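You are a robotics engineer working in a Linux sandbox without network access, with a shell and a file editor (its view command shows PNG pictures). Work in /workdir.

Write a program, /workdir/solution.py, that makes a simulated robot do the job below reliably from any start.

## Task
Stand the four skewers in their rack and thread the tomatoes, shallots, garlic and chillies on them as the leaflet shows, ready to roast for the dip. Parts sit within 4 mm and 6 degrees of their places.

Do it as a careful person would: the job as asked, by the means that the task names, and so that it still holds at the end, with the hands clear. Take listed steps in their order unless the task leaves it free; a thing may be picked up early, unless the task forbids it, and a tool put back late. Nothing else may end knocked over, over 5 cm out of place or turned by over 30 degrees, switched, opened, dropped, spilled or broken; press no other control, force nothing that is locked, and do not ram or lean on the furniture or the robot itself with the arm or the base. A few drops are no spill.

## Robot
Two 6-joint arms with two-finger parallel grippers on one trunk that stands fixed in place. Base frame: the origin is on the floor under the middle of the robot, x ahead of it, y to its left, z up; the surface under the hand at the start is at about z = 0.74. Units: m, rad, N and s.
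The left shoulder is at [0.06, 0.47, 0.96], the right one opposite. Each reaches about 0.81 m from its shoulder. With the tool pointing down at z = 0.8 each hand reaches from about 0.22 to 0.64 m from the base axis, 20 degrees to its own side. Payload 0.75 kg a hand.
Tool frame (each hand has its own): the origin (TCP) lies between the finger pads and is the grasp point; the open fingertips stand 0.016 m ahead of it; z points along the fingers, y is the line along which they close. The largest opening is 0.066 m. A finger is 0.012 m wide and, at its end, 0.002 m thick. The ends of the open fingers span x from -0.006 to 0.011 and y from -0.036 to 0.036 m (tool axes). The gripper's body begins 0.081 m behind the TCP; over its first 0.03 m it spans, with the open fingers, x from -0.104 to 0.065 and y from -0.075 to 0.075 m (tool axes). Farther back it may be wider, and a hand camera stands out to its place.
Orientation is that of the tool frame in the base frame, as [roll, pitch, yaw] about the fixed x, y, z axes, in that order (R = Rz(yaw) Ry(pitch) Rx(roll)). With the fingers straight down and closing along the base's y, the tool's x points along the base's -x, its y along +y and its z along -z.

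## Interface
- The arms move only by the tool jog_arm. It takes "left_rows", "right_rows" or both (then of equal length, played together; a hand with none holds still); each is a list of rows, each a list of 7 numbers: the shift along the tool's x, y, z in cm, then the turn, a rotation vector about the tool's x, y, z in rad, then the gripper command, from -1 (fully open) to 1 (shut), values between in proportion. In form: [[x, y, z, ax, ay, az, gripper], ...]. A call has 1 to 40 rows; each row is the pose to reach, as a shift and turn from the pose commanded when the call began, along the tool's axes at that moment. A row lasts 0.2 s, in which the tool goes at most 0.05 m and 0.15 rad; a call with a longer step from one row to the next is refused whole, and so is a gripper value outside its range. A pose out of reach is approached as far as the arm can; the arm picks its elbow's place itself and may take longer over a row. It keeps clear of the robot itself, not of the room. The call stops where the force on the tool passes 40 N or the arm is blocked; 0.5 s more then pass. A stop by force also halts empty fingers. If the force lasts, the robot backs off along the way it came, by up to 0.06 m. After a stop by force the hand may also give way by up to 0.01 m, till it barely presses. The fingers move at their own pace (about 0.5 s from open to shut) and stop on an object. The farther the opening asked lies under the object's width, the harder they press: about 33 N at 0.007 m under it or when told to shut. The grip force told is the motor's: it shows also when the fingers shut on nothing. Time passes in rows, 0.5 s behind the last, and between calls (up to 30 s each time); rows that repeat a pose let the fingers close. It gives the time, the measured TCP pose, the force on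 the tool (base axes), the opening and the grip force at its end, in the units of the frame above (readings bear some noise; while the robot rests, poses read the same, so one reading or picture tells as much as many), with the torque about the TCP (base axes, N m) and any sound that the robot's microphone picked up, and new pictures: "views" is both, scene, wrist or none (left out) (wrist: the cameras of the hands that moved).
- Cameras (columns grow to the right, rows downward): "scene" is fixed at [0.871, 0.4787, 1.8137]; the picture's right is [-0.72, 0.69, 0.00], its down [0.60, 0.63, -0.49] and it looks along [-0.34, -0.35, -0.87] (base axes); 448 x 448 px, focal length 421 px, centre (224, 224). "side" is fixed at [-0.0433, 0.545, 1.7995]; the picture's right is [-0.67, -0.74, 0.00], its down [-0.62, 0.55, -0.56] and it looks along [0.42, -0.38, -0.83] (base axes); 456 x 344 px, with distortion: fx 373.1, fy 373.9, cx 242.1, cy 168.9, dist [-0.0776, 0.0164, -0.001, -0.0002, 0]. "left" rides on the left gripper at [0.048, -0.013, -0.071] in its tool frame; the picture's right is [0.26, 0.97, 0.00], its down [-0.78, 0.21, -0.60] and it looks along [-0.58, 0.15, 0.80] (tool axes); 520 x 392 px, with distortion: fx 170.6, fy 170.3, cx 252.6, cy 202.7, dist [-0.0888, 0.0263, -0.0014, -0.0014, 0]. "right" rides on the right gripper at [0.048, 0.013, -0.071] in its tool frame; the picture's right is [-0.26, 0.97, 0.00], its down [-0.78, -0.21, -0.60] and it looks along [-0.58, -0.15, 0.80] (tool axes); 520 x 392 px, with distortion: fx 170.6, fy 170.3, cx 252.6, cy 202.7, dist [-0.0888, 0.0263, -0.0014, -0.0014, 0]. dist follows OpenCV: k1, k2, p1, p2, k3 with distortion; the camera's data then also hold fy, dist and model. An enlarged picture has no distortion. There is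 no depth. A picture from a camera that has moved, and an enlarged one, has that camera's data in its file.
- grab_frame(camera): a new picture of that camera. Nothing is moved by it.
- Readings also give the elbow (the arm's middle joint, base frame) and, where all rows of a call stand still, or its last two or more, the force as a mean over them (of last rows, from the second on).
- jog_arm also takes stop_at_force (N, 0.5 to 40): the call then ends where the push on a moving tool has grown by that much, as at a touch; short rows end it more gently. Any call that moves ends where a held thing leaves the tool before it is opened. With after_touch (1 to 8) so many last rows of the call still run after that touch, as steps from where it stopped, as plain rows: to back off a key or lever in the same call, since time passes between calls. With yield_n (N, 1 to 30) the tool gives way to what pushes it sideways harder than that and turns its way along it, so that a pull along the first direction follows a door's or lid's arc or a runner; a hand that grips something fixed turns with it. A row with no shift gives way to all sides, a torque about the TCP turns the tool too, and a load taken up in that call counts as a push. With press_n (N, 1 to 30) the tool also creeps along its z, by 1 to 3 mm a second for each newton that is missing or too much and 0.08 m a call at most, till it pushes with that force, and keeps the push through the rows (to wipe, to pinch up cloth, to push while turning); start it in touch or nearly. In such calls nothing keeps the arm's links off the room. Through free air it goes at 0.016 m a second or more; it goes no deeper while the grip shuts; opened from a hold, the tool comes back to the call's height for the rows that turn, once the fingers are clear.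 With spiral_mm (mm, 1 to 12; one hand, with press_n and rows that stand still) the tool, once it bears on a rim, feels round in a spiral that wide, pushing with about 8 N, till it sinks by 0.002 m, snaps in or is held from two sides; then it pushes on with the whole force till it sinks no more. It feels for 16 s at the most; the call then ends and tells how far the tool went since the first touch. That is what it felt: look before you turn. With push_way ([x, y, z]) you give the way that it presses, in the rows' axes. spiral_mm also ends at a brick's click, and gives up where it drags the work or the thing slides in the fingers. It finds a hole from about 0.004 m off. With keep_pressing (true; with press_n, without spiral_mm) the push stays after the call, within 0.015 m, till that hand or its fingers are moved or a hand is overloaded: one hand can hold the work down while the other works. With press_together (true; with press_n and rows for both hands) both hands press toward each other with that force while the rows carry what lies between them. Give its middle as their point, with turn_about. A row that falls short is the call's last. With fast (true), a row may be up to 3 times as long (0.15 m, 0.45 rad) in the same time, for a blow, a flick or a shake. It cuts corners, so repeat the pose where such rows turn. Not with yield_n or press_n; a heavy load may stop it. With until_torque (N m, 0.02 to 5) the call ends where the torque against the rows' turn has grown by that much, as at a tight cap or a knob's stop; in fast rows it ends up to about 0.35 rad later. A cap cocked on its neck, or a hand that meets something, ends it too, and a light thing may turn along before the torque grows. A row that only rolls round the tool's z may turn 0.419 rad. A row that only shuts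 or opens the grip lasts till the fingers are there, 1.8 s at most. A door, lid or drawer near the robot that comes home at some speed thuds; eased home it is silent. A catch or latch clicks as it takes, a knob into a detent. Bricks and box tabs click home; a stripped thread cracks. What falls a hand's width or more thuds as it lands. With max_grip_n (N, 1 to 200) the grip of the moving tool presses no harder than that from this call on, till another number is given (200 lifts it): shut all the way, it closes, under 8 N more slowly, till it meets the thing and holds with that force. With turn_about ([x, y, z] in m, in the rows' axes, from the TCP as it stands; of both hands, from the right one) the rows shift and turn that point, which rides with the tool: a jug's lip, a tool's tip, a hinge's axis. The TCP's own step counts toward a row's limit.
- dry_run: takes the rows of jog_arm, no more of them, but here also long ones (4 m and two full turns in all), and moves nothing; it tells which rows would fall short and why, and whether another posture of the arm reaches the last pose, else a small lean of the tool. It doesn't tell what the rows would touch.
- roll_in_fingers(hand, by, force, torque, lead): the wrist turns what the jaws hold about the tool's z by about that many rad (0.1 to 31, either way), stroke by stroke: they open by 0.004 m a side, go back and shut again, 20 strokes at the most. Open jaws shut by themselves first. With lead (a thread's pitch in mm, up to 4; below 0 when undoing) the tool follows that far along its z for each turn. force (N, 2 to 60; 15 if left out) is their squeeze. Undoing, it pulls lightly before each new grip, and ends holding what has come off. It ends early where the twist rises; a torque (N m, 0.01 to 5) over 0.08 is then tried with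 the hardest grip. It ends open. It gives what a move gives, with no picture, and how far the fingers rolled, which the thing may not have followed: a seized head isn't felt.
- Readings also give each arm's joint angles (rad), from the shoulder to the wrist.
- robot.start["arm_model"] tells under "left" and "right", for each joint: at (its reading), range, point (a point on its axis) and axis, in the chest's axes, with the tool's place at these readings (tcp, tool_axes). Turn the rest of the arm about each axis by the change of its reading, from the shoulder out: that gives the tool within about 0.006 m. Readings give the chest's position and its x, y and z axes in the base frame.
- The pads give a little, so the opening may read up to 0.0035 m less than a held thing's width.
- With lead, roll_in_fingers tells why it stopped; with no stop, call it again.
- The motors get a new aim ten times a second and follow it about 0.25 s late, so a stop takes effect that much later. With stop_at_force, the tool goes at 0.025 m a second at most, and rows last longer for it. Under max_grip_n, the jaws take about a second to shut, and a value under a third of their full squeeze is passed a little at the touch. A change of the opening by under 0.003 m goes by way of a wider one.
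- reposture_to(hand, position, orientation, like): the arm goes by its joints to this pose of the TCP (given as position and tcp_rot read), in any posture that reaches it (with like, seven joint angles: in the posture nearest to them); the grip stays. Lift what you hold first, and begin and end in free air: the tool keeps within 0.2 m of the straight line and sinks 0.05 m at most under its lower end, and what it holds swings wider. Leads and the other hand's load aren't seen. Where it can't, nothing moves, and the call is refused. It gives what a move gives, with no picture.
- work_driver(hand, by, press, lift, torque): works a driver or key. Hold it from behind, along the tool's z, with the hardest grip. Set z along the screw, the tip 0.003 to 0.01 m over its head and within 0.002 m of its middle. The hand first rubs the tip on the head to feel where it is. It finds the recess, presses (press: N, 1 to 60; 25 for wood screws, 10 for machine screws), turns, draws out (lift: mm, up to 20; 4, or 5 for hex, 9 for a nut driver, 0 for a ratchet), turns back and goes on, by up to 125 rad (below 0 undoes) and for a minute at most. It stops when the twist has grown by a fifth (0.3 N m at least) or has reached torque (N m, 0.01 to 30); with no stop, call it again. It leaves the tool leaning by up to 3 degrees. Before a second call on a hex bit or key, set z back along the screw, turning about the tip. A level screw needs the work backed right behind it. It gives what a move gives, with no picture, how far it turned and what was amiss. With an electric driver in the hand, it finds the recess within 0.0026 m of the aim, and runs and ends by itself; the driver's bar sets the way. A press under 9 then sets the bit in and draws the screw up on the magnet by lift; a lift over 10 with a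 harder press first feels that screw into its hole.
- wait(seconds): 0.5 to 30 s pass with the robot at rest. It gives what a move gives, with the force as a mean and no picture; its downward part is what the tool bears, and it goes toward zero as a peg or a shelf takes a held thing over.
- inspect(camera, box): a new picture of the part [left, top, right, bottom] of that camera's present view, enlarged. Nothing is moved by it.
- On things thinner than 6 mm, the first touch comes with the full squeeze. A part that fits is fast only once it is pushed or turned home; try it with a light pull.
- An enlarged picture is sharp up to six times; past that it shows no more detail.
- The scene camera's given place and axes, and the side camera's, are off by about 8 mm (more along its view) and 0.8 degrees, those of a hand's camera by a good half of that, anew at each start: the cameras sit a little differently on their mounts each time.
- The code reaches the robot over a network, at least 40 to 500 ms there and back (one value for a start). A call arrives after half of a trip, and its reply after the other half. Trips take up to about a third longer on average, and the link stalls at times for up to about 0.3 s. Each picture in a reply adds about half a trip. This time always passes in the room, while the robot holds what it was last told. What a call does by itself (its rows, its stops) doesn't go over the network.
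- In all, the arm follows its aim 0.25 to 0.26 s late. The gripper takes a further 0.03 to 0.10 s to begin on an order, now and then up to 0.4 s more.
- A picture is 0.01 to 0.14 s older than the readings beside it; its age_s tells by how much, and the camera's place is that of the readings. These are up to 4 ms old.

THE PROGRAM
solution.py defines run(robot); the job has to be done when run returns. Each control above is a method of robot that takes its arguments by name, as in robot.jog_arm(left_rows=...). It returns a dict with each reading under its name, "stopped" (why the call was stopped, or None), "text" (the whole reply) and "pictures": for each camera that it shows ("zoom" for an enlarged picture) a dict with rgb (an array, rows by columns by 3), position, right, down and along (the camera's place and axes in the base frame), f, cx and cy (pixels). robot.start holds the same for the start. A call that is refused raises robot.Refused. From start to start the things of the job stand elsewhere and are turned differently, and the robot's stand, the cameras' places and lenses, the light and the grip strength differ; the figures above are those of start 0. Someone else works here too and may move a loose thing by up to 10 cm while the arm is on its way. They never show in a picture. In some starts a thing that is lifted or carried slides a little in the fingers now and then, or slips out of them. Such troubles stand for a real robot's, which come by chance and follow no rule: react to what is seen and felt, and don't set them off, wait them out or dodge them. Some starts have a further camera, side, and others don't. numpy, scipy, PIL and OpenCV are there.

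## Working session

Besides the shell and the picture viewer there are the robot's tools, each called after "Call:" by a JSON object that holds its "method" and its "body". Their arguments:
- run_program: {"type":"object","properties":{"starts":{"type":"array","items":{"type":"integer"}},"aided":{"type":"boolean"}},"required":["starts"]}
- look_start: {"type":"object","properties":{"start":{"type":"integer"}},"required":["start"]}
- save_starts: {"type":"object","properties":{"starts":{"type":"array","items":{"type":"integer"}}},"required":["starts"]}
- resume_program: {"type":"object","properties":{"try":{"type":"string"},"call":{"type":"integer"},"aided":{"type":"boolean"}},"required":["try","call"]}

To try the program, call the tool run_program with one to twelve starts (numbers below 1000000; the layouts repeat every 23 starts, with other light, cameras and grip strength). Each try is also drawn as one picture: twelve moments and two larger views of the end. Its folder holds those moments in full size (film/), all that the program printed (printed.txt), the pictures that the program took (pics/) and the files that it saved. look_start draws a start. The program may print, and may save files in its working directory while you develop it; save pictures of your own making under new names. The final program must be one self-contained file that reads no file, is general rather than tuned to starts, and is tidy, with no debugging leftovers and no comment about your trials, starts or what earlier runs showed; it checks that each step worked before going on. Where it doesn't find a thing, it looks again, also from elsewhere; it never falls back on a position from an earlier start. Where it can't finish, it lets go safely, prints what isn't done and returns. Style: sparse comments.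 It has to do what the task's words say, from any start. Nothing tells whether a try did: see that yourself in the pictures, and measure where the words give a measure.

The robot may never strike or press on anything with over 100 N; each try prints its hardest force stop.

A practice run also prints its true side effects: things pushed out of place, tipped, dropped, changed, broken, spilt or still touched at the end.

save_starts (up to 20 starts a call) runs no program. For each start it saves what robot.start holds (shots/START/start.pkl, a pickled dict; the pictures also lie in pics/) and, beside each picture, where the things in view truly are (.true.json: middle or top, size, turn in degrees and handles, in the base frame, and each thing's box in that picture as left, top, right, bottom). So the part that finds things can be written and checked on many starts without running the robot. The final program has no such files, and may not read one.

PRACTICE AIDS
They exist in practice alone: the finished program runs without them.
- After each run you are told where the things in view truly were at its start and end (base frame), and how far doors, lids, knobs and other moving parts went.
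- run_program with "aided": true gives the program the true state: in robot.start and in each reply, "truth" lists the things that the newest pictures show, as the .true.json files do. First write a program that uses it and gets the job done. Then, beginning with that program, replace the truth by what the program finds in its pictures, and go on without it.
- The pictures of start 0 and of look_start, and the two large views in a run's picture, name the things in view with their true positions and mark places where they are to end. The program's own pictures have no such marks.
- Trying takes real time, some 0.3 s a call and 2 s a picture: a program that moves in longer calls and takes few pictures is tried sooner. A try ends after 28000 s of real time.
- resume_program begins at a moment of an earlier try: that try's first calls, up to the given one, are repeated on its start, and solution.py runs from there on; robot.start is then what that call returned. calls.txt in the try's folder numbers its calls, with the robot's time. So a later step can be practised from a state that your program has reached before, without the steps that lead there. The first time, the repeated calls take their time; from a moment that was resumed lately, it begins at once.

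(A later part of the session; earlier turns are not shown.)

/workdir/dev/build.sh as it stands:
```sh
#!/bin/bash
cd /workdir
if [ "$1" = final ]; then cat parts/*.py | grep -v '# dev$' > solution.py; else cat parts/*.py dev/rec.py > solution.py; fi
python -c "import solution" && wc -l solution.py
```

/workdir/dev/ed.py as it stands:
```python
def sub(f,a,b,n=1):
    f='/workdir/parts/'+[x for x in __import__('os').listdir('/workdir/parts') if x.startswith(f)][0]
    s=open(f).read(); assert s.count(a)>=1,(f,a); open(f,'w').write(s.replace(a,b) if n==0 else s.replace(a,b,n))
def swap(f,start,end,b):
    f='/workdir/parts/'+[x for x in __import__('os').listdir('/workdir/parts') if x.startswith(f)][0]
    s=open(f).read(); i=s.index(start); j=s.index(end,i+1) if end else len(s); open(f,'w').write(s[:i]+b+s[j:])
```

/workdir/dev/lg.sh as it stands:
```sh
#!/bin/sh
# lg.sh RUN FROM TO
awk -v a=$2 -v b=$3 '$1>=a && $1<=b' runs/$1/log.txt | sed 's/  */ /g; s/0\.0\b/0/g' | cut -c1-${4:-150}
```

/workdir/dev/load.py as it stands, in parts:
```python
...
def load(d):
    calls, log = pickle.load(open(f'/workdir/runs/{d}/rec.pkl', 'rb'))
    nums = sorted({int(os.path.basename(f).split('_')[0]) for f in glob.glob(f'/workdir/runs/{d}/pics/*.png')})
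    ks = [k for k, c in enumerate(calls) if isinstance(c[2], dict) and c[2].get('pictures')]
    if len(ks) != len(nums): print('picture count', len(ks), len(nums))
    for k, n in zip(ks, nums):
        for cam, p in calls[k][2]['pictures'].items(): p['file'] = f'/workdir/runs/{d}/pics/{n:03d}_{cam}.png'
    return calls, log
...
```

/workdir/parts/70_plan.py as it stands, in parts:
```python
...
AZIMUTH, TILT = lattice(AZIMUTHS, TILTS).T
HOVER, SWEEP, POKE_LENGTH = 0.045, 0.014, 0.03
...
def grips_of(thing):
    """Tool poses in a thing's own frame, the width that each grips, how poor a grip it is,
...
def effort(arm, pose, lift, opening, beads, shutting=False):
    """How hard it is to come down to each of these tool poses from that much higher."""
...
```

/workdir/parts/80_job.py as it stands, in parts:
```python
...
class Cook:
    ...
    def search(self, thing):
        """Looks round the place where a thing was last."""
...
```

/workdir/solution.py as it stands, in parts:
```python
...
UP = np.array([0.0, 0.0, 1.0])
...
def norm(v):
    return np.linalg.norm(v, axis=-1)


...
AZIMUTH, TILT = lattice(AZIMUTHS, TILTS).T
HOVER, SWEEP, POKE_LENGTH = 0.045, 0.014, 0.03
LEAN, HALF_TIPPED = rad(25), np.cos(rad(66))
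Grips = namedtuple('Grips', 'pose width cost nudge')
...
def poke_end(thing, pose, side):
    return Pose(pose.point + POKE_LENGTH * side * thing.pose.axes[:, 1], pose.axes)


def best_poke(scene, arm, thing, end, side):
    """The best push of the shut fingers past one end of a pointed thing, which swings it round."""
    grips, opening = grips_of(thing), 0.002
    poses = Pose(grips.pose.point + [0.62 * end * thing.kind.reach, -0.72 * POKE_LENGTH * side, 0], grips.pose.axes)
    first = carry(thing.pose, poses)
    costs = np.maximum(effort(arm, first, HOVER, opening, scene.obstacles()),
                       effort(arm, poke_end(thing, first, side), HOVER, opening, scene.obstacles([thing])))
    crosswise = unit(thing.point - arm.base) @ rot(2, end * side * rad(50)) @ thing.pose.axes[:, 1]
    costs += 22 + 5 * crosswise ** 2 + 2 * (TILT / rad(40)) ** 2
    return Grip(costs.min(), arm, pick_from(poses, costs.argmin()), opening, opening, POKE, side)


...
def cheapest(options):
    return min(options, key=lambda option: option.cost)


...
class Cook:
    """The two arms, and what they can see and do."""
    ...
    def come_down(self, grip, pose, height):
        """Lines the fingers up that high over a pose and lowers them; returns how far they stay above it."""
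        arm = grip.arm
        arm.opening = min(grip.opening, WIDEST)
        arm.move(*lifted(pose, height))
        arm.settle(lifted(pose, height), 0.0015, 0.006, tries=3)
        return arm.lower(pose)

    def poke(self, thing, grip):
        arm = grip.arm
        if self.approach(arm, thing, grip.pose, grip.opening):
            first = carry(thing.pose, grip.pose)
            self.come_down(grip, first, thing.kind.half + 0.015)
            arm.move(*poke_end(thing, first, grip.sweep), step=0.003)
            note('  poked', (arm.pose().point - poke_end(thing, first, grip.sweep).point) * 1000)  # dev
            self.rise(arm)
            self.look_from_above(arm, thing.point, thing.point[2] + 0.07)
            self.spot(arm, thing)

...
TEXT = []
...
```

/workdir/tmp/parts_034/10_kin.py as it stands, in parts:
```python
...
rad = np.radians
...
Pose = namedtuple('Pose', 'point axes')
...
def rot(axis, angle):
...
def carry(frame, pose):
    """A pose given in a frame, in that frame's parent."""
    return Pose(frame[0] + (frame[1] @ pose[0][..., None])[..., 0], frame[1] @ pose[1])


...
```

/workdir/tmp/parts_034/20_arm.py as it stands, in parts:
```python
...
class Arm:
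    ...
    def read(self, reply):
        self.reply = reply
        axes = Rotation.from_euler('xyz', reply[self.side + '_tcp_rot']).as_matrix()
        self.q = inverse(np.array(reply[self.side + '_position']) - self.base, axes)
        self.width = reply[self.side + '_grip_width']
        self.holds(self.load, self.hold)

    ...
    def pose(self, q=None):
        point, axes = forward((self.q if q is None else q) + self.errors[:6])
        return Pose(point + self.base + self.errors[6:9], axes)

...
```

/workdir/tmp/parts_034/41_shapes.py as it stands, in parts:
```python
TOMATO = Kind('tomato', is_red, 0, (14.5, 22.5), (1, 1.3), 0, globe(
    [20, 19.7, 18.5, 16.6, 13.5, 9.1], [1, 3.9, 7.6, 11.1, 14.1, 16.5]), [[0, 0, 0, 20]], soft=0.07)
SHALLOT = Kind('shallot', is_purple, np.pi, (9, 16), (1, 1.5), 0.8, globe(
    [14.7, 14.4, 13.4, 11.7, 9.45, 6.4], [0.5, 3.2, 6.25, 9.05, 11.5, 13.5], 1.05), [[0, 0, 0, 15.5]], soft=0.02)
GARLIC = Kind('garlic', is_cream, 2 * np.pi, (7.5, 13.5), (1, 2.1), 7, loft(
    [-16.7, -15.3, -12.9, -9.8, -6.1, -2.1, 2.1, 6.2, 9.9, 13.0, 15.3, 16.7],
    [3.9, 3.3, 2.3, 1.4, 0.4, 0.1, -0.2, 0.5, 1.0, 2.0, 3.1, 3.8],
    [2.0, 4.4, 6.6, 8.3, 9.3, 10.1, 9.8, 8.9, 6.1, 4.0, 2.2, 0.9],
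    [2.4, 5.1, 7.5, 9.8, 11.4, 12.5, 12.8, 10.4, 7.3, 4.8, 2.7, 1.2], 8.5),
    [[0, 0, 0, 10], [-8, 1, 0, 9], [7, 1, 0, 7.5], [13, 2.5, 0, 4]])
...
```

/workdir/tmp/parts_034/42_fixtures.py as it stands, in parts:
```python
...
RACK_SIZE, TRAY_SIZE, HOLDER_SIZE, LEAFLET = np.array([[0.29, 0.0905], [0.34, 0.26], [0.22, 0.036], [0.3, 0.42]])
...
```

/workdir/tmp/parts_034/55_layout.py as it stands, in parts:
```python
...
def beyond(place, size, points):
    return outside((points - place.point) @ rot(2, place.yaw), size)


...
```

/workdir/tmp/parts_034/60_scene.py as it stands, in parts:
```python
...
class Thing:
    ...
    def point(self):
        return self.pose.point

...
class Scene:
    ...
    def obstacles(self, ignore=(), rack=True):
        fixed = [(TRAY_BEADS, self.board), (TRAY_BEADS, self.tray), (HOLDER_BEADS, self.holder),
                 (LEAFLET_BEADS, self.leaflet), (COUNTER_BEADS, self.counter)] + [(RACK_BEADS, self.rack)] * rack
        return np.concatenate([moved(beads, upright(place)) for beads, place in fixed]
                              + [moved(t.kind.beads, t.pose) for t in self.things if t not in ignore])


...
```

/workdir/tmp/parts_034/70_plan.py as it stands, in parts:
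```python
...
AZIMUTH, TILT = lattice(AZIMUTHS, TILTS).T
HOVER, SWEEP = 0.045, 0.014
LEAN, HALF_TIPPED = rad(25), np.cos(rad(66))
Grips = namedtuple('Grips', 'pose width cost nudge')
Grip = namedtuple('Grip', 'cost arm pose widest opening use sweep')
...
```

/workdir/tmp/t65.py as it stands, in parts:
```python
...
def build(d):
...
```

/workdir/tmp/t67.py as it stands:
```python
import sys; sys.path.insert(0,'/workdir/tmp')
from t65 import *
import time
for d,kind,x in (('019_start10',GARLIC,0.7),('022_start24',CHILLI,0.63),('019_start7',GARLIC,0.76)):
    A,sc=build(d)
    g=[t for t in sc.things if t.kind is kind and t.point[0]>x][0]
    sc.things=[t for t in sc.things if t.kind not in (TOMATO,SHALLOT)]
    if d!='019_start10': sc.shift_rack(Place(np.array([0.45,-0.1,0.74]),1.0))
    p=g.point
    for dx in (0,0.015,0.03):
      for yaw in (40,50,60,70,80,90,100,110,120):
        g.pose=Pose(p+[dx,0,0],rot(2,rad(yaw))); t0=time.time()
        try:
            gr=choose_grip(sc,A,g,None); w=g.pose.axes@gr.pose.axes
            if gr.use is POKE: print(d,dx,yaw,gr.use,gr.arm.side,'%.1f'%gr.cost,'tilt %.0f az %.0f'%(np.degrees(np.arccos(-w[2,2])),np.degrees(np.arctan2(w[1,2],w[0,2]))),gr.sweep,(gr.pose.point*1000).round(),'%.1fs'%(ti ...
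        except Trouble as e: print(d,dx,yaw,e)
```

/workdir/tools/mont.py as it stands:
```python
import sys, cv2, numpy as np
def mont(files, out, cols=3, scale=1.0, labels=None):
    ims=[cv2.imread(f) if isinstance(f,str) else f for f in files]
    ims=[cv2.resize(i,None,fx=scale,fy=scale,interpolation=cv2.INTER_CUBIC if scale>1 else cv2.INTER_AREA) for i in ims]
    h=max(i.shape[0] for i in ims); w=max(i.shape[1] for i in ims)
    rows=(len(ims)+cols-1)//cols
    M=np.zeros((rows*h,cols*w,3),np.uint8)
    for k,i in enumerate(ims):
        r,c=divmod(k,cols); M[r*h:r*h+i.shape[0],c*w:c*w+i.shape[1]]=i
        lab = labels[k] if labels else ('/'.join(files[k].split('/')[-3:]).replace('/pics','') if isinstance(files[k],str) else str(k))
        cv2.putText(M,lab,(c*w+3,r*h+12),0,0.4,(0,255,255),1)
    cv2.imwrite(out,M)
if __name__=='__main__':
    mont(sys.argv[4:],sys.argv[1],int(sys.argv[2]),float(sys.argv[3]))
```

```bash
cd /workdir && cat parts/42_fixtures.py | head -20; grep -n "BLADE\b\|KNUCKLE" parts/30*; cat > tmp/t68.py <<'E'
import sys; sys.path.insert(0,'/workdir/tmp')
from t65 import *
A,sc=build('019_start10'); arm=A[0]
g=[t for t in sc.things if t.kind is GARLIC and t.point[0]>0.7][0]
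sc.things=[t for t in sc.things if t.kind not in (TOMATO,SHALLOT)]
g.pose=Pose(g.point,rot(2,rad(-105)))
print(g.point,beyond(sc.tray,TRAY_SIZE,g.point))
grips=grips_of(g)
for gap in (0.022,0.019,0.016):
  for dz in (0,0.003,0.006,0.009):
    r=[]
    for end in (-1,1):
      for side in (-1,1):
        first=carry(g.pose,Pose(grips.pose.point+[0.62*end*g.kind.reach,-gap*side,dz],grips.pose.axes))
        last=carry(g.pose,Pose(grips.pose.point+[0.62*end*g.kind.reach,0.008*side,0],grips.pose.axes))
        a=effort(arm,first,HOVER,0.002,sc.obstacles()); b=effort(arm,last,HOVER,0.002,sc.obstacles([g])); c=np.maximum(a,b); k=c.argmin()
        r.append('%.1f(%.1f %.1f t%d)'%(c[k],a[k],b[k],np.degrees(TILT[k])))
    print(gap,dz,r)
E
python tmp/t68.py
```

```text
# Sizes of the fixtures, and the angle from the rack's length at which the leaflet shows the tips.
RACK_SIZE, TRAY_SIZE, HOLDER_SIZE, LEAFLET = np.array([[0.29, 0.0905], [0.34, 0.26], [0.22, 0.036], [0.3, 0.42]])
RIM, HOLDER_TOP, SOCKET_TOP, SEAT = 0.012, 0.024, 0.0315, 0.008
SOCKETS = np.array([-1.5, -0.5, 0.5, 1.5])[:, None] * [0.07, 0, 0]
SLOTS = np.array([-1.5, -0.5, 0.5, 1.5])[:, None] * [0.06, 0, 0]
TIP_ANGLE = rad(70)
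RACK_PLATE = Part(slab(*RACK_SIZE, 0.001, RIM), is_darker, 120)
RACK_RINGS = [Part(circle(radius, SOCKET_TOP) + socket, None, 24) for socket in SOCKETS for radius in (0.0142, 0.0098)]
BOARD = Part(slab(*TRAY_SIZE, 0.001, RIM, 0.024), is_wood, 120)


def shaft(low, tip):
    return Part(np.r_[cylinder(0.002, low, tip - 0.0103), circle(0.0003, tip)], None, 64)


class Skewer:
    """The kind of the skewers, from the end of the handle."""
    name, period, pointed, fussy, squeeze, half, reach = 'skewer', 0, False, 0, 200, 0.012, 0.012
    length, guard, grip, thinnest = 0.162, 0.0503, 0.078, 0.0008
59:BLADE = np.array([[9, 0, 15], [-3, 0, 15], [9, 2.5, 15], [-3, 2.5, 15],
61:KNUCKLE = np.array([[x, y, z] for x in (22, -21)
66:    return [(piece + [0, width / 2, 0]) * [1, side, 1] for side in (1, -1) for piece in (BLADE, KNUCKLE)]
[0.7402 0.2793 0.7474] 0.025116079050850476
0.022 0 ['16.4(16.4 2.7 t50)', '15.9(15.9 0.4 t42)', '17.8(16.1 17.8 t50)', '18.2(18.2 0.5 t42)']
0.022 0.003 ['5.9(5.9 2.7 t50)', '10.5(10.5 0.4 t42)', '13.9(11.5 13.9 t50)', '18.3(18.3 0.5 t42)']
0.022 0.006 ['2.4(1.9 2.4 t50)', '6.1(6.1 0.4 t42)', '11.2(7.3 11.2 t50)', '16.6(16.6 0.5 t42)']
0.022 0.009 ['2.4(0.8 2.4 t50)', '1.2(1.2 0.2 t42)', '11.2(1.2 11.2 t50)', '7.1(7.1 1.4 t50)']
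0.019 0 ['18.2(18.2 2.7 t50)', '16.9(16.9 0.4 t42)', '18.2(18.2 17.8 t50)', '18.0(18.0 0.5 t42)']
0.019 0.003 ['12.8(12.8 2.7 t50)', '9.4(9.4 0.2 t42)', '17.8(12.8 17.8 t50)', '16.5(16.5 0.5 t42)']
0.019 0.006 ['3.1(3.1 2.7 t50)', '1.3(1.3 0.2 t42)', '13.2(13.2 11.2 t50)', '9.2(9.2 0.5 t42)']
0.019 0.009 ['2.4(1.2 2.4 t50)', '0.8(0.8 0.2 t42)', '11.2(2.8 11.2 t50)', '3.4(3.4 1.4 t50)']
0.016 0 ['19.0(19.0 2.7 t50)', '17.2(17.2 0.0 t42)', '19.0(19.0 17.8 t50)', '17.9(17.9 0.5 t42)']
0.016 0.003 ['18.0(18.0 2.7 t50)', '8.0(8.0 0.0 t42)', '17.3(17.3 17.0 t50)', '13.1(13.1 1.4 t50)']
0.016 0.006 ['10.6(10.6 2.7 t50)', '1.4(1.4 1.4 t50)', '12.8(12.8 6.0 t42)', '6.1(6.1 0.8 t42)']
0.016 0.009 ['2.7(1.4 2.7 t50)', '0.8(0.8 0.2 t42)', '6.0(3.4 6.0 t42)', '1.1(1.1 0.8 t42)']
```

```bash
cd /workdir && python - <<'E'
import sys; sys.path.insert(0,'dev')
from ed import *
sub('70',"HOVER, SWEEP, POKE_LENGTH = 0.045, 0.014, 0.03\n","HOVER, SWEEP = 0.045, 0.014\nPOKE_START, POKE_END, POKE_DROP = 0.02, 0.008, 0.008\n")
sub('70',"    return Pose(pose.point + POKE_LENGTH * side * thing.pose.axes[:, 1], pose.axes)","    return Pose(pose.point + (POKE_START + POKE_END) * side * thing.pose.axes[:, 1] - POKE_DROP * UP, pose.axes)")
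sub('70',"[0.62 * end * thing.kind.reach, -0.72 * POKE_LENGTH * side, 0]","[0.62 * end * thing.kind.reach, -POKE_START * side, POKE_DROP]")
sub('80',"self.come_down(grip, first, thing.kind.half + 0.015)","self.come_down(grip, first, 0.015)")
E
dev/build.sh && python tmp/t67.py | grep -v "0.03 "
cat >> solution.py <<'E'

_choose = choose_grip
def choose_grip(scene, arms, thing, goal, keep_off=()):
    if thing.kind.pointed and thing.socket is None and not thing.tipped and not getattr(thing, 'poked', 0) and min(norm((thing.point - a.base)[:2]) for a in arms) > 0.55:
        g = cheapest([best_poke(scene, arm, thing, end, side) for arm in arms for end in (-1, 1) for side in (-1, 1)])
        if g.cost < 36: return g
    return _choose(scene, arms, thing, goal, keep_off)
_poke = Cook.poke
def poke(self, thing, grip):
    n = sum('poked' in x for x in TEXT); _poke(self, thing, grip)
    thing.poked = sum('poked' in x for x in TEXT) > n
Cook.poke = poke
E
```

```text
2534 solution.py
019_start10 0 70 poke left 26.8 tilt 42 az -10 -1 [10. 24. 20.] 0.8s
019_start10 0 80 poke left 27.9 tilt 42 az -10 -1 [11. 24. 20.] 0.9s
019_start10 0.015 60 poke left 29.2 tilt 50 az -10 -1 [ 9. 26. 19.] 0.9s
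019_start10 0.015 70 poke left 28.7 tilt 50 az -10 -1 [10. 26. 19.] 0.9s
019_start10 0.015 80 poke left 28.7 tilt 50 az -20 -1 [-10.  26.  19.] 0.8s
019_start10 0.015 90 poke left 29.1 tilt 50 az -20 -1 [-9. 26. 19.] 0.8s
022_start24 0 50 poke left 26.0 tilt 42 az -30 -1 [17. 24. 21.] 0.9s
022_start24 0 60 poke left 26.0 tilt 42 az -40 -1 [-17.  24.  21.] 0.9s
022_start24 0.015 50 poke left 27.7 tilt 50 az -30 -1 [17. 26. 20.] 0.9s
022_start24 0.015 60 poke left 27.7 tilt 50 az -40 -1 [-17.  26.  20.] 0.9s
022_start24 0.015 70 poke left 28.2 tilt 50 az -30 1 [ 19. -14.  20.] 0.9s
019_start7 0 90 poke left 26.7 tilt 50 az 20 -1 [ 9. 26. 19.] 0.8s
019_start7 0 100 poke left 27.4 tilt 50 az 20 -1 [10. 26. 19.] 0.8s
019_start7 0 110 poke left 27.2 tilt 50 az 0 -1 [-9. 26. 19.] 0.8s
019_start7 0.015 80 no way to bring a garlic to its place
019_start7 0.015 90 no way to bring a garlic to its place
019_start7 0.015 100 no way to bring a garlic to its place
019_start7 0.015 110 no way to bring a garlic to its place
019_start7 0.015 120 no way to bring a garlic to its place
```

Call:
{"method": "run_program", "body": {"starts": [102,7,24], "aided": true}}

```text
start 102: the program ran to its end; ended at 1895 s after 1035 calls; force stops 0; side effects: none; picture: runs/036_start102/film.png
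truly, at the start (base frame, m): skewer rack middle [0.612, 0.042, 0.756], turned -177.0 degrees; skewer middle [0.631, -0.219, 0.826], turned -95.0 degrees; skewer middle [0.626, -0.278, 0.826], turned -95.0 degrees; skewer middle [0.62, -0.338, 0.826], turned -95.0 degrees; skewer middle [0.615, -0.398, 0.826], turned -95.0 degrees; small tomato middle [0.514, 0.297, 0.761], turned -59.0 degrees; small tomato middle [0.408, 0.421, 0.761], turned -67.0 degrees; small tomato middle [0.676, 0.154, 0.756], turned -139.0 degrees; small tomato middle [0.57, 0.161, 0.756], turned -66.0 degrees; shallot middle [0.416, 0.022, 0.753], turned 123.0 degrees; shallot middle [0.433, 0.142, 0.753], turned -4.0 degrees; shallot middle [0.507, 0.167, 0.753], turned -169.0 degrees; shallot middle [0.527, 0.433, 0.758], turned 79.0 degrees; garlic clove middle [0.61, 0.319, 0.753], turned 52.0 degrees; garlic clove middle [0.735, 0.282, 0.748], turned -118.0 degrees; garlic clove middle [0.587, 0.498, 0.748], turned -108.0 degrees
truly, at the end (base frame, m): skewer rack middle [0.478, 0.009, 0.756], turned -139.0 degrees; skewer middle [0.399, -0.06, 0.829], turned -89.0 degrees; skewer middle [0.451, -0.014, 0.829], turned -91.0 degrees; skewer middle [0.557, 0.078, 0.829], turned -44.0 degrees; skewer middle [0.504, 0.032, 0.829], turned -27.0 degrees; small tomato middle [0.557, 0.077, 0.815], turned -128.0 degrees; small tomato middle [0.503, 0.033, 0.815], turned -136.0 degrees; small tomato middle [0.451, -0.014, 0.815], turned -151.0 degrees; small tomato middle [0.399, -0.06, 0.815], turned -7.0 degrees; shallot middle [0.399, -0.059, 0.845], turned 111.0 degrees; shallot middle [0.505, 0.031, 0.845], turned 112.0 degrees; shallot middle [0.452, -0.014, 0.845], turned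 111.0 degrees; shallot middle [0.557, 0.077, 0.845], turned -70.0 degrees; garlic clove middle [0.399, -0.06, 0.867], turned -70.0 degrees; garlic clove middle [0.504, 0.031, 0.867], turned -71.0 degrees; garlic clove middle [0.557, 0.077, 0.867], turned -70.0 degrees
All four skewers are threaded.
troubles 7

start 7: the program ran to its end; ended at 2549 s after 1423 calls; force stops 0; side effects: none; picture: runs/036_start7/film.png
truly, at the start (base frame, m): skewer rack middle [0.475, 0.12, 0.756], turned -173.0 degrees; skewer middle [0.582, -0.11, 0.826], turned -90.0 degrees; skewer middle [0.582, -0.17, 0.826], turned -90.0 degrees; skewer middle [0.582, -0.23, 0.826], turned -90.0 degrees; skewer middle [0.582, -0.29, 0.826], turned -90.0 degrees; small tomato middle [0.486, 0.599, 0.756], turned -3.0 degrees; small tomato middle [0.36, 0.496, 0.761], turned 26.0 degrees; small tomato middle [0.316, 0.425, 0.756], turned 165.0 degrees; small tomato middle [0.696, 0.3, 0.757], turned -129.0 degrees; shallot middle [0.633, 0.354, 0.758], turned 4.0 degrees; shallot middle [0.647, 0.422, 0.758], turned 88.0 degrees; shallot middle [0.544, 0.253, 0.753], turned -132.0 degrees; shallot middle [0.61, 0.256, 0.753], turned -92.0 degrees; garlic clove middle [0.442, 0.272, 0.748], turned 2.0 degrees; garlic clove middle [0.756, 0.616, 0.748], turned 75.0 degrees; garlic clove middle [0.575, 0.386, 0.753], turned -62.0 degrees
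truly, at the end (base frame, m): skewer rack middle [0.458, 0.055, 0.756], turned -154.0 degrees; skewer middle [0.49, 0.07, 0.829], turned -80.0 degrees; skewer middle [0.427, 0.04, 0.829], turned -66.0 degrees; skewer middle [0.553, 0.1, 0.829], turned -96.0 degrees; skewer middle [0.364, 0.009, 0.829], turned -93.0 degrees; small tomato middle [0.552, 0.1, 0.815], turned -140.0 degrees; small tomato middle [0.364, 0.009, 0.815], turned -3.0 degrees; small tomato middle [0.489, 0.07, 0.815], turned -26.0 degrees; small tomato middle [0.427, 0.04, 0.815], turned 12.0 degrees; shallot middle [0.426, 0.04, 0.845], turned 97.0 degrees; shallot middle [0.364, 0.01, 0.845], turned 96.0 degrees; shallot middle [0.49, 0.069, 0.845], turned -82.0 degrees; shallot middle [0.552, 0.1, 0.845], turned -83.0 degrees; garlic clove middle [0.363, 0.01, 0.867], turned -85.0 degrees; garlic clove middle [0.553, 0.1, 0.867], turned -85.0 degrees; garlic clove middle [0.489, 0.069, 0.867], turned -86.0 degrees
Gave up: Trouble('no way to bring a chilli to its place')
Not done: place 1 has no chilli
troubles 26

start 24: the program ran to its end; ended at 1186 s after 761 calls; force stops 0; side effects: none; picture: runs/036_start24/film.png
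truly, at the start (base frame, m): skewer rack middle [0.502, 0.091, 0.756], turned -97.0 degrees; skewer middle [0.516, -0.118, 0.826], turned -90.0 degrees; skewer middle [0.517, -0.178, 0.826], turned -90.0 degrees; skewer middle [0.517, -0.238, 0.826], turned -90.0 degrees; skewer middle [0.518, -0.298, 0.826], turned -90.0 degrees; small tomato middle [0.515, 0.444, 0.761], turned -94.0 degrees; small tomato middle [0.53, 0.643, 0.756], turned 142.0 degrees; small tomato middle [0.655, 0.134, 0.756], turned 173.0 degrees; small tomato middle [0.696, 0.424, 0.756], turned 124.0 degrees; shallot middle [0.553, 0.275, 0.753], turned 22.0 degrees; shallot middle [0.332, 0.619, 0.753], turned -176.0 degrees; shallot middle [0.552, 0.58, 0.753], turned -33.0 degrees; shallot middle [0.346, 0.441, 0.758], turned -75.0 degrees; garlic clove middle [0.271, 0.44, 0.748], turned 36.0 degrees; garlic clove middle [0.396, 0.495, 0.753], turned 120.0 degrees; garlic clove middle [0.294, 0.12, 0.748], turned -23.0 degrees
truly, at the end (base frame, m): skewer rack middle [0.398, 0.11, 0.756], turned -66.0 degrees; skewer middle [0.44, 0.014, 0.829], turned -84.0 degrees; skewer middle [0.412, 0.078, 0.829], turned -120.0 degrees; skewer middle [0.384, 0.142, 0.829], turned -154.0 degrees; skewer middle [0.356, 0.207, 0.829], turned -80.0 degrees; small tomato middle [0.384, 0.141, 0.815], turned -114.0 degrees; small tomato middle [0.412, 0.078, 0.815], turned 112.0 degrees; small tomato middle [0.439, 0.013, 0.815], turned -117.0 degrees; small tomato middle [0.356, 0.206, 0.815], turned -6.0 degrees; shallot middle [0.412, 0.078, 0.845], turned -177.0 degrees; shallot middle [0.384, 0.142, 0.845], turned 5.0 degrees; shallot middle [0.356, 0.206, 0.845], turned -176.0 degrees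; shallot middle [0.439, 0.015, 0.845], turned 3.0 degrees; garlic clove middle [0.357, 0.207, 0.867], turned 2.0 degrees; garlic clove middle [0.384, 0.142, 0.867], turned 2.0 degrees; garlic clove middle [0.44, 0.014, 0.867], turned 3.0 degrees
All four skewers are threaded.
troubles 0
```

```bash
cd /workdir; for s in 102 7 24; do echo == $s; grep -n -A6 "poked" runs/036_start$s/log.txt | grep -E "poked|~spot" | sed 's/  */ /g' | cut -c1-150; grep TROUBLE runs/036_start$s/log.txt | head -12 | cut -c1-110; done; grep -E "^[0-9]+ chilli" runs/036_start7/log.txt | head -30 | sed 's/  */ /g'
```

```text
== 102
18:87 poked [1.1 -0.0 0.9]
19-90 ~spot chilli 0.95/83 (1.0 1.0) x1.016 [-3.4 6.7 -0.2] [0.1 0.1 35.5]
23-93 ~spot chilli 0.94/88 (1.0 1.0) x1.008 [-1.4 0.6 -0.4] [0.4 -0.1 0.2]
24-95 ~spot chilli 0.93/83 (1.0 1.0) x1.004 [0.1 0.3 0.2] [0 0.1 0.2]
274:570 poked [0.1 0.2 -1.3]
275-573 ~spot garlic 0.98/80 (1.0 0.9) x0.995 [10.8 -17.7 0.1] [0.0 0.0 -14.3] | vs true [ 4 -2 0] yaw 1 tilt 0/0
277-575 ~spot garlic 0.98/80 (1.0 0.9) x0.997 [-0.1 -0.4 0.1] [-0.1 0 -0.2] | vs true [ 4 -2 0] yaw 1 tilt 0/0
278-577 ~spot garlic 0.94/80 (1.0 0.9) x0.997 [-0.2 0.6 -0.1] [-0.1 0 0] | vs true [ 4 -2 0] yaw 1 tilt 0/0
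330:682 poked [-0.3 0.8 -1.3]
331-686 ~spot garlic 0.99/80 (1.0 1.0) x1.005 [2.3 -11.9 -0.1] [-0.3 -0.3 -16.8] | vs true [ 4 -4 1] yaw 0 tilt 0/0
333-689 ~spot garlic 0.98/80 (1.0 0.9) x1.006 [0.6 0.1 0.1] [0.2 0.2 0.6] | vs true [ 5 -4 1] yaw 1 tilt 0/0
334-691 ~spot garlic 0.99/80 (1.0 1.0) x1.003 [-0.5 0.7 0] [0 0.1 -0.3] | vs true [ 4 -3 1] yaw 0 tilt 0/0
433:903 poked [0.7 2.2 3.5]
434-906 ~spot chilli 0.96/86 (1.0 1.0) x1.018 [3.7 -3.9 -0.7] [0.7 0.0 28.9]
436-908 ~spot chilli 0.94/89 (1.0 1.0) x1.017 [-0.4 -0.3 -0.3] [0.4 -0.2 0.2]
437-910 ~spot chilli 0.94/84 (1.0 0.9) x1.021 [0.5 0.0 1.0] [0 0.1 -0.3]
468:986 poked [3.2 1.3 4.0]
469-989 ~spot chilli 0.91/87 (0.9 1.0) x1.016 [-15.6 2.0 -0.7] [0.3 -0.3 -3.5]
471-991 ~spot chilli 0.90/89 (1.0 1.0) x1.010 [0.2 0.2 -0.2] [0.2 0.3 0]
472-993 ~spot chilli 0.94/86 (1.0 1.0) x1.011 [-0.5 -0.5 0.5] [0 0 0]
73 TROUBLE a shallot is not where it was
404 TROUBLE the shallot moved as it was gripped
711 TROUBLE the garlic moved as it was gripped
723 TROUBLE the garlic moved as it was gripped
734 TROUBLE the garlic moved as it was gripped
745 TROUBLE the garlic moved as it was gripped
770 TROUBLE the fingers did not get down to the garlic
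== 7
262:590 poked [4.6 -0.7 8.0]
263-593 ~spot garlic 1.00/80 (1.0 1.0) x1.001 [-14.7 1.4 -0.4] [0.0 -0.1 1.4]
265-596 ~spot garlic 0.98/80 (1.0 0.9) x1.001 [0.1 -1.2 0.0] [-0.1 0 0]
266-598 ~spot garlic 0.94/80 (1.0 0.9) x0.998 [-0.9 1.9 0.2] [-0.1 0 -0.1]
325:732 poked [-0.9 2.9 0.2]
326-735 ~spot garlic 0.96/80 (1.0 0.9) x1.008 [7.3 -11.1 0.6] [0.2 0.2 -28.2] | vs true [12 -5 1] yaw 1 tilt 0/0
328-737 ~spot garlic 0.99/80 (1.0 1.0) x1.005 [-0.4 -0.1 -0.2] [-0.3 -0.2 -0.3] | vs true [12 -5 1] yaw 0 tilt 0/0
329-739 ~spot garlic 0.89/80 (0.9 0.9) x1.005 [-0.5 3.0 1.4] [0 0 0.5] | vs true [11 -2 2] yaw 1 tilt 0/0
399:889 poked [0.3 -0.1 4.0]
400-892 ~spot chilli 0.92/89 (1.0 1.0) x1.020 [0.2 -13.7 -1.0] [0.1 0.0 25.2]
402-894 ~spot chilli 0.89/87 (0.9 1.0) x1.026 [0 0.4 -0.1] [0 0 0.1]
403-896 ~spot chilli 1.00/81 (1.0 1.0) x1.025 [1.0 -0.9 1.8] [0.1 0 -0.3]
437:977 poked [-0.3 -0.1 1.0]
438-980 ~spot chilli 0.92/89 (1.0 0.9) x1.012 [-1.7 -11.3 -1.8] [0.1 -0.1 34.9]
595:1221 poked [3.6 0.1 10.6]
596-1224 ~spot chilli 0.87/87 (1.0 0.8) x1.012 [0.4 -9.4 -0.8] [0.3 -0.1 5.3]
279 TROUBLE the tomato was pushed askew as it went in
616 TROUBLE the fingers did not get down to the garlic
901 TROUBLE the chilli moved as it was gripped
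980 TROUBLE no way to bring a chilli to its place
994 TROUBLE no way to bring a chilli to its place
1008 TROUBLE no way to bring a chilli to its place
1022 TROUBLE no way to bring a chilli to its place
1036 TROUBLE no way to bring a chilli to its place
1050 TROUBLE no way to bring a chilli to its place
1064 TROUBLE no way to bring a chilli to its place
1078 TROUBLE no way to bring a chilli to its place
1092 TROUBLE no way to bring a chilli to its place
== 24
344:709 poked [0.3 0.8 2.2]
345-713 ~spot chilli 0.94/88 (1.0 1.0) x1.002 [-4.1 -6.4 0.0] [0.1 -0.5 24.8]
347-716 ~spot chilli 0.95/87 (1.0 1.0) x1.003 [-0.1 0.2 0] [0 -0.1 -0.2]
348-718 ~spot chilli 0.98/82 (1.0 1.0) x1.005 [0.2 1.1 0.0] [0.2 0.1 0]
806 chilli [0.406 -0.398 0.748] 3 right 10.1 direct 0 0.538 384.2
838 chilli [0.325 -0.0745 0.747] 2 right 28.2 direct 0 3.7 1523.2
877 chilli [0.648 -0.173 0.754] 1 right 19.8 poke -1 23.5 1585.0
880 chilli [0.647 -0.169 0.753] 1 right 19.9 poke 1 23.2 1603.7
892 chilli [0.648 -0.184 0.753] 1 right 42.1 direct 0 6.1 1632.6
903 chilli [0.649 -0.184 0.755] 1 right 28.1 indirect 0 6.5 1653.6
919 chilli [0.404 -0.159 0.753] 1 left 42.0 direct 0 3.6 1476.2
956 chilli [0.684 0.113 0.749] 0 left 50.0 nudge 0 23.3 1765.0
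967 chilli [0.685 0.113 0.748] 0 left 49.8 poke -1 29.3 1799.1
1134 chilli [0.689 0.0974 0.748] 0 left 49.8 nudge 1 40.9 2043.0
1209 chilli [0.696 0.109 0.748] 0 left 49.8 poke -1 30.3 2155.3
```

```bash
cd /workdir && dev/lg.sh 036_start102 665 800 135; uptime
```

```text
665 ~pierced skewer 0.96/64 (1.0) x1.000 [0.1 -0.6 1.8] [0.4 0.6 0]
665 down 0 [1.0 -0.4 2.5] [0.000507 -0.165 0.00264]
670 ~rack 0.94/90 (1.0 1.0) x1.000 [0.2 1.2 0.5] [0.1 -0.1 -0.1]
670 ~on garlic 0.94/80 (1.0 0.8) x1.016 [-0.3 -0.3 0.6] [-0.4 0.2 -0.6]
670 review garlic [-0.307 -0.251 0.583] -0.593 False
670 garlic [0.741 0.278 0.748] 1 left 41.8 poke 1 26.6 1168.5
674 ~spot garlic 0.98/80 (1.0 0.9) x1.005 [-1.2 0.5 0.9] [0 0.1 -7.4] | vs true [ 5 -3 1] yaw 0 tilt 0/0
677 ~spot garlic 0.99/80 (1.0 1.0) x1.003 [0.1 0.7 0.1] [-0.1 0.1 -0.5] | vs true [ 5 -3 1] yaw -0 tilt 0/0
682 poked [-0.3 0.8 -1.3]
686 ~spot garlic 0.99/80 (1.0 1.0) x1.005 [2.3 -11.9 -0.1] [-0.3 -0.3 -16.8] | vs true [ 4 -4 1] yaw 0 tilt 0/0
686 garlic [0.742 0.267 0.749] 1 left 41.9 nudge 0 17.4 1217.4
689 ~spot garlic 0.98/80 (1.0 0.9) x1.006 [0.6 0.1 0.1] [0.2 0.2 0.6] | vs true [ 5 -4 1] yaw 1 tilt 0/0
691 ~spot garlic 0.99/80 (1.0 1.0) x1.003 [-0.5 0.7 0] [0 0.1 -0.3] | vs true [ 4 -3 1] yaw 0 tilt 0/0
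695 shut -0.484 23.0 33.1 [0.3 1.2 -1.1]
697 garlic [0.742 0.268 0.749] 1 left 41.7 indirect 0 8.6 1253.1
699 ~spot garlic 0.98/80 (1.0 0.9) x1.005 [-2.8 1.3 -0.1] [-0.2 0 21.7] | vs true [ 5 -4 1] yaw 0 tilt 0/0
699 garlic [0.739 0.269 0.749] 1 left 41.8 indirect 1 5.3 1261.7
701 ~spot garlic 0.97/80 (1.0 0.9) x1.004 [-0.1 0 0] [0 0 -0.1] | vs true [ 5 -4 1] yaw 0 tilt 0/0
703 ~spot garlic 1.00/80 (1.0 1.0) x1.004 [-0.7 1.0 0] [-0.1 0.1 0] | vs true [ 4 -3 1] yaw 0 tilt 0/0
707 slipped in [0.0473 -0.0916 0.522] [-1.4 11.1 -6.8]
710 shut 0.231 19.1 21.9 [-0.906 0.0777 -0.181]
711 ~grasp garlic 0.55/56 (0.4 1.0) x1.002 [0.1 0.6 0.1] [-0.6 0.6 0.1]
711 TROUBLE the garlic moved as it was gripped
713 garlic [0.737 0.284 0.749] 1 left 41.7 indirect 0 12.0 1284.9
715 ~spot garlic 0.97/80 (1.0 0.9) x0.999 [0.9 -0.5 -0.2] [-0.2 -0.2 -1.2] | vs true [ 5 -3 1] yaw -0 tilt 0/0
717 ~spot garlic 1.00/80 (1.0 1.0) x1.002 [-0.1 1.1 0.2] [-0.1 0.1 0.2] | vs true [ 4 -2 1] yaw 0 tilt 0/0
722 shut 0.536 19.2 21.9 [0.2 -1.1 0.4]
723 ~grasp garlic 0.55/58 (0.3 1.0) x0.995 [-0.2 0.5 -0.1] [-0.1 0.8 1.0]
723 TROUBLE the garlic moved as it was gripped
725 garlic [0.738 0.284 0.749] 1 left 49.8 indirect 0 13.2 1314.5
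727 ~spot garlic 0.98/80 (1.0 0.9) x0.999 [-0.3 -0.8 -0.2] [0 -0.1 -0.2] | vs true [ 4 -3 0] yaw -0 tilt 0/0
729 ~spot garlic 0.95/80 (0.9 1.0) x1.002 [-0.3 0.8 0.1] [-0.1 0.1 -0.1] | vs true [ 4 -2 1] yaw -0 tilt 0/0
733 shut 0.832 19.1 21.9 [-0.0975 -0.589 0.67]
734 ~grasp garlic 0.47/38 (0.5 1.0) x0.992 [-0.3 0 -0.4] [0.7 1.6 0.3]
734 TROUBLE the garlic moved as it was gripped
736 garlic [0.737 0.283 0.749] 1 left 41.8 indirect 0 14.0 1341.3
738 ~spot garlic 0.97/80 (1.0 0.9) x1.000 [0.2 -0.5 -0.1] [0.1 -0.1 -0.3] | vs true [ 4 -3 1] yaw -0 tilt 0/0
740 ~spot garlic 0.98/80 (1.0 0.9) x1.002 [-0.1 1.0 0.2] [-0.1 0.1 0.2] | vs true [ 4 -2 1] yaw -0 tilt 0/0
744 shut -0.0452 19.7 21.9 [0.521 0.651 0.37]
745 ~grasp garlic 0.50/60 (0.3 1.0) x0.997 [-0.2 0.6 -0.1] [0.1 0.7 0.1]
745 TROUBLE the garlic moved as it was gripped
747 garlic [0.737 0.284 0.749] 1 left 34.8 nudge 1 6.9 1369.1
749 ~spot garlic 1.00/80 (1.0 1.0) x1.000 [0.6 -1.1 -0.2] [0.1 -0.1 -0.4] | vs true [ 5 -4 1] yaw -1 tilt 0/0
751 ~spot garlic 1.00/80 (1.0 1.0) x1.004 [-0.1 1.1 0.2] [0 0.1 -0.1] | vs true [ 5 -3 1] yaw -1 tilt 0/0
755 slipped in [-0.332 -0.263 0.317] [0.9 11.2 -6.8]
760 shut 1.2 19.0 23.4 [-0.1 1.0 1.2]
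762 garlic [0.739 0.298 0.749] 1 left 34.7 indirect 0 7.7 1399.2
764 ~spot garlic 0.98/80 (1.0 0.9) x0.997 [0.8 0.3 -0.3] [0 -0.1 7.8] | vs true [ 5 -4 0] yaw 0 tilt 0/0
766 ~spot garlic 1.00/80 (1.0 1.0) x1.004 [0 0.8 0.2] [0 0.1 0.2] | vs true [ 5 -3 1] yaw 0 tilt 0/0
770 TROUBLE the fingers did not get down to the garlic
772 garlic [0.74 0.299 0.749] 1 left 34.9 indirect 1 2.7 1425.4
774 ~spot garlic 0.98/80 (1.0 0.9) x0.999 [0.1 -1.1 -0.1] [0 0 -0.2] | vs true [ 5 -4 0] yaw 0 tilt 0/0
776 ~spot garlic 1.00/80 (1.0 1.0) x1.002 [-0.4 0.9 -0.1] [0 0.1 -0.2] | vs true [ 4 -3 0] yaw -0 tilt 0/0
779 slipped in [-0.9 -0.1 -1.3] [1.4 11.1 -7.1]
783 shut -0.881 19.0 21.9 [-0.5 0.7 -1.2]
784 ~grasp garlic 0.94/56 (0.9 1.0) x0.994 [1.3 0.2 0.4] [-0.7 1.1 -1.0] | vs true [ 4 -2 0] yaw 1 tilt 2/0
787 ~load garlic 0.98/56 (1.0 1.0) x0.992 [-0.3 0 0.5] [0.2 0 0] | vs true [ 5 -1 0] yaw 1 tilt 0/2
791 garlic [0.508 0.26 0.754] 1 left 20 direct 0 1.4 1466.8
793 ~spot garlic 1.00/80 (1.0 1.0) x0.997 [-0.8 -0.2 -0.5] [-0.2 0.2 -0.8] | vs true [ 3 -2 0] yaw -0 tilt 0/0
795 ~spot garlic 0.99/80 (1.0 1.0) x1.000 [0 -0.4 -0.1] [-0.1 0 0.3] | vs true [ 3 -2 0] yaw 0 tilt 0/0
799 shut -0.0175 19.2 21.9 [0.7 -1.4 1.4]
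800 ~grasp garlic 0.93/61 (1.0 0.9) x1.000 [-0.2 -0.4 0] [-1.6 -1.3 0.2] | vs true [ 3 -1 -1] yaw 0 tilt 2/0
 16:32:28 up 20:34,  0 users,  load average: 0.00, 0.05, 0.13
```

```bash
cd /workdir && python - <<'E'
import sys; sys.path.insert(0,'/workdir/dev'); sys.path.insert(0,'/workdir/tools')
from load import *
from mont import mont
calls,log=load('036_start102')
fs=[];ls=[]
for k in range(672,800):
    if isinstance(calls[k][2],dict) and calls[k][2].get('pictures'):
        fs.append(list(calls[k][2]['pictures'].values())[0]['file']); ls.append('%d %s'%(k,calls[k][1]['_by'][2]))
mont(fs[:32],'/workdir/tmp/a.png',8,0.42,ls)
E
```

```text
(no output)
```

View /workdir/tmp/a.png

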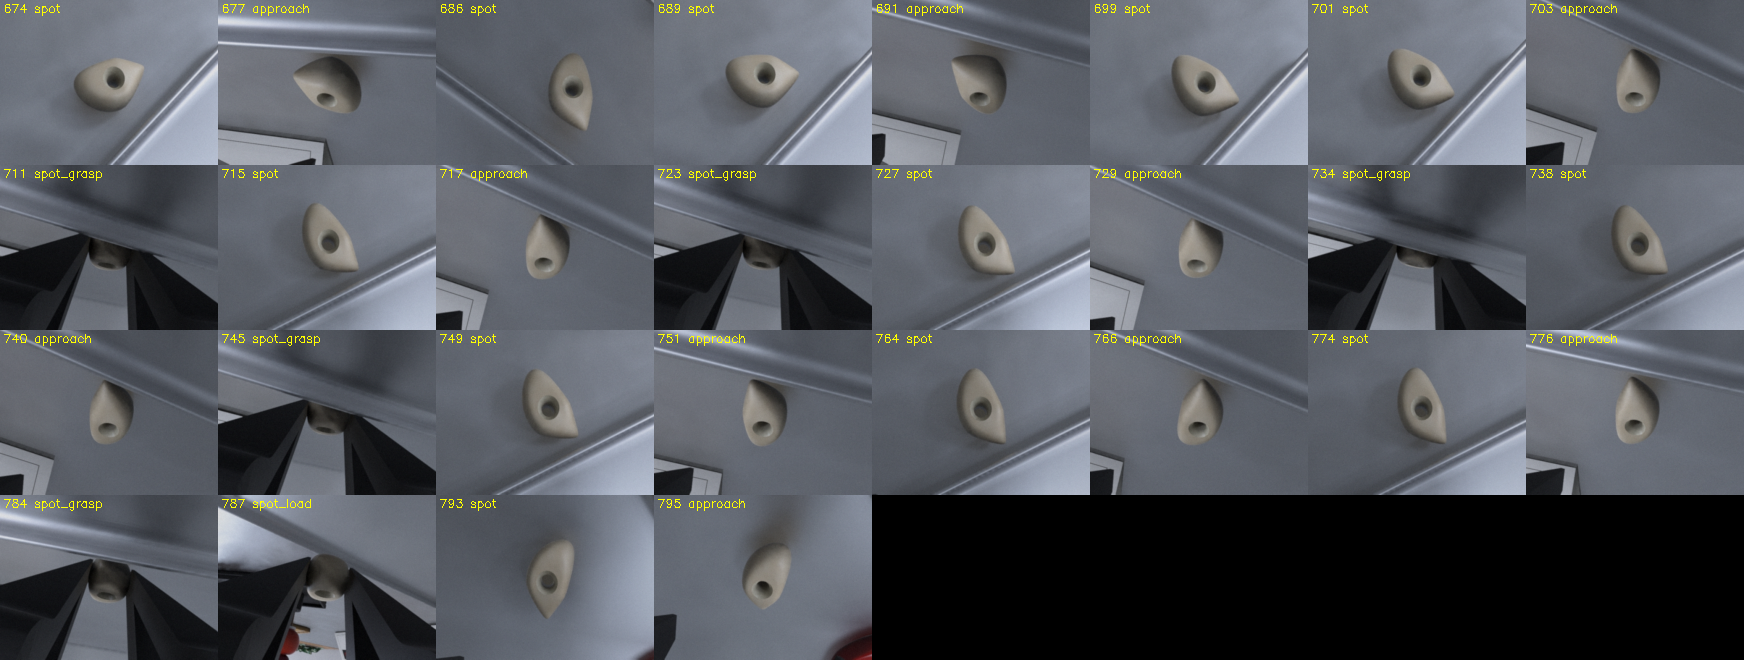

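```bash
cd /workdir && grep -n "^def fit(" -A62 parts/30_vision.py | grep -n -i "score" ; python - <<'E'
import sys,glob,re; 
rows=[]
for f in glob.glob('/workdir/runs/0[23]*/log.txt'):
    L=open(f).read().split('\n')
    for i,l in enumerate(L):
        m=re.search(r'~grasp (\w+) ([\d.]+)/(\d+) \(([\d.]+) ([\d.]+)\)',l)
        if m and float(m[2])<0.65: rows.append((f.split('/')[-2],re.sub(' +',' ',l)[:140],re.sub(' +',' ',L[i-1])[:40]))
for r in rows: print(*r)
E
```

```text
18:248-            scores = (strengths / (1 + (gaps / width) ** 2)).max(-1).mean(-1)
19:249-            step = steps[np.argmax(scores - 0.004 * (((total + steps) / sigma) ** 2).sum(-1))]
30:260-        scores = (np.bincount(numbers, good, len(parts)) + 1) / (np.bincount(numbers, None, len(parts)) + 1)
33:263-                     good.mean(), len(good), scores, result.size + step[6])
022_start24 790 ~grasp chilli 0.58/28 (0.6 1.0) x1.004 [0 -0.1 0.1] [-0.9 -0.4 0.2] 789 shut -1.1 16.8 17.7 [-2.0 -0.3 -3.2]
022_start28 286 ~grasp tomato 0.57/64 (0.6 0.5) x0.994 [-0.5 -1.0 0.2] [-2.4 0.0 0.0] 285 shut 1.2 36.7 41.5 [1.3 0.7 2.3]
024_start53 877 ~grasp chilli 0.58/38 (0.5 1.0) x0.989 [-0.5 0.6 -0.8] [0.1 0.8 2.6] 876 shut -0.386 15.2 17.7 [-1.4 0.9 -2.4
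036_start7 901 ~grasp chilli 0.62/59 (0.4 1.0) x1.001 [0.7 -0.1 0.3] [0.3 0.0 -7.7] 900 shut -0.457 15.8 17.7 [-1.8 -0.2 -0.
036_start102 404 ~grasp shallot 0.56/65 (0.7 0.3) x0.979 [0.8 -1.8 0.4] [-1.1 -1.1 0.0] 403 shut 0.618 26.8 29.5 [-0.8 0.4 2.8]
036_start102 711 ~grasp garlic 0.55/56 (0.4 1.0) x1.002 [0.1 0.6 0.1] [-0.6 0.6 0.1] 710 shut 0.231 19.1 21.9 [-0.906 0.0777 
036_start102 723 ~grasp garlic 0.55/58 (0.3 1.0) x0.995 [-0.2 0.5 -0.1] [-0.1 0.8 1.0] 722 shut 0.536 19.2 21.9 [0.2 -1.1 0.4]
036_start102 734 ~grasp garlic 0.47/38 (0.5 1.0) x0.992 [-0.3 0 -0.4] [0.7 1.6 0.3] 733 shut 0.832 19.1 21.9 [-0.0975 -0.589
036_start102 745 ~grasp garlic 0.50/60 (0.3 1.0) x0.997 [-0.2 0.6 -0.1] [0.1 0.7 0.1] 744 shut -0.0452 19.7 21.9 [0.521 0.651 
```

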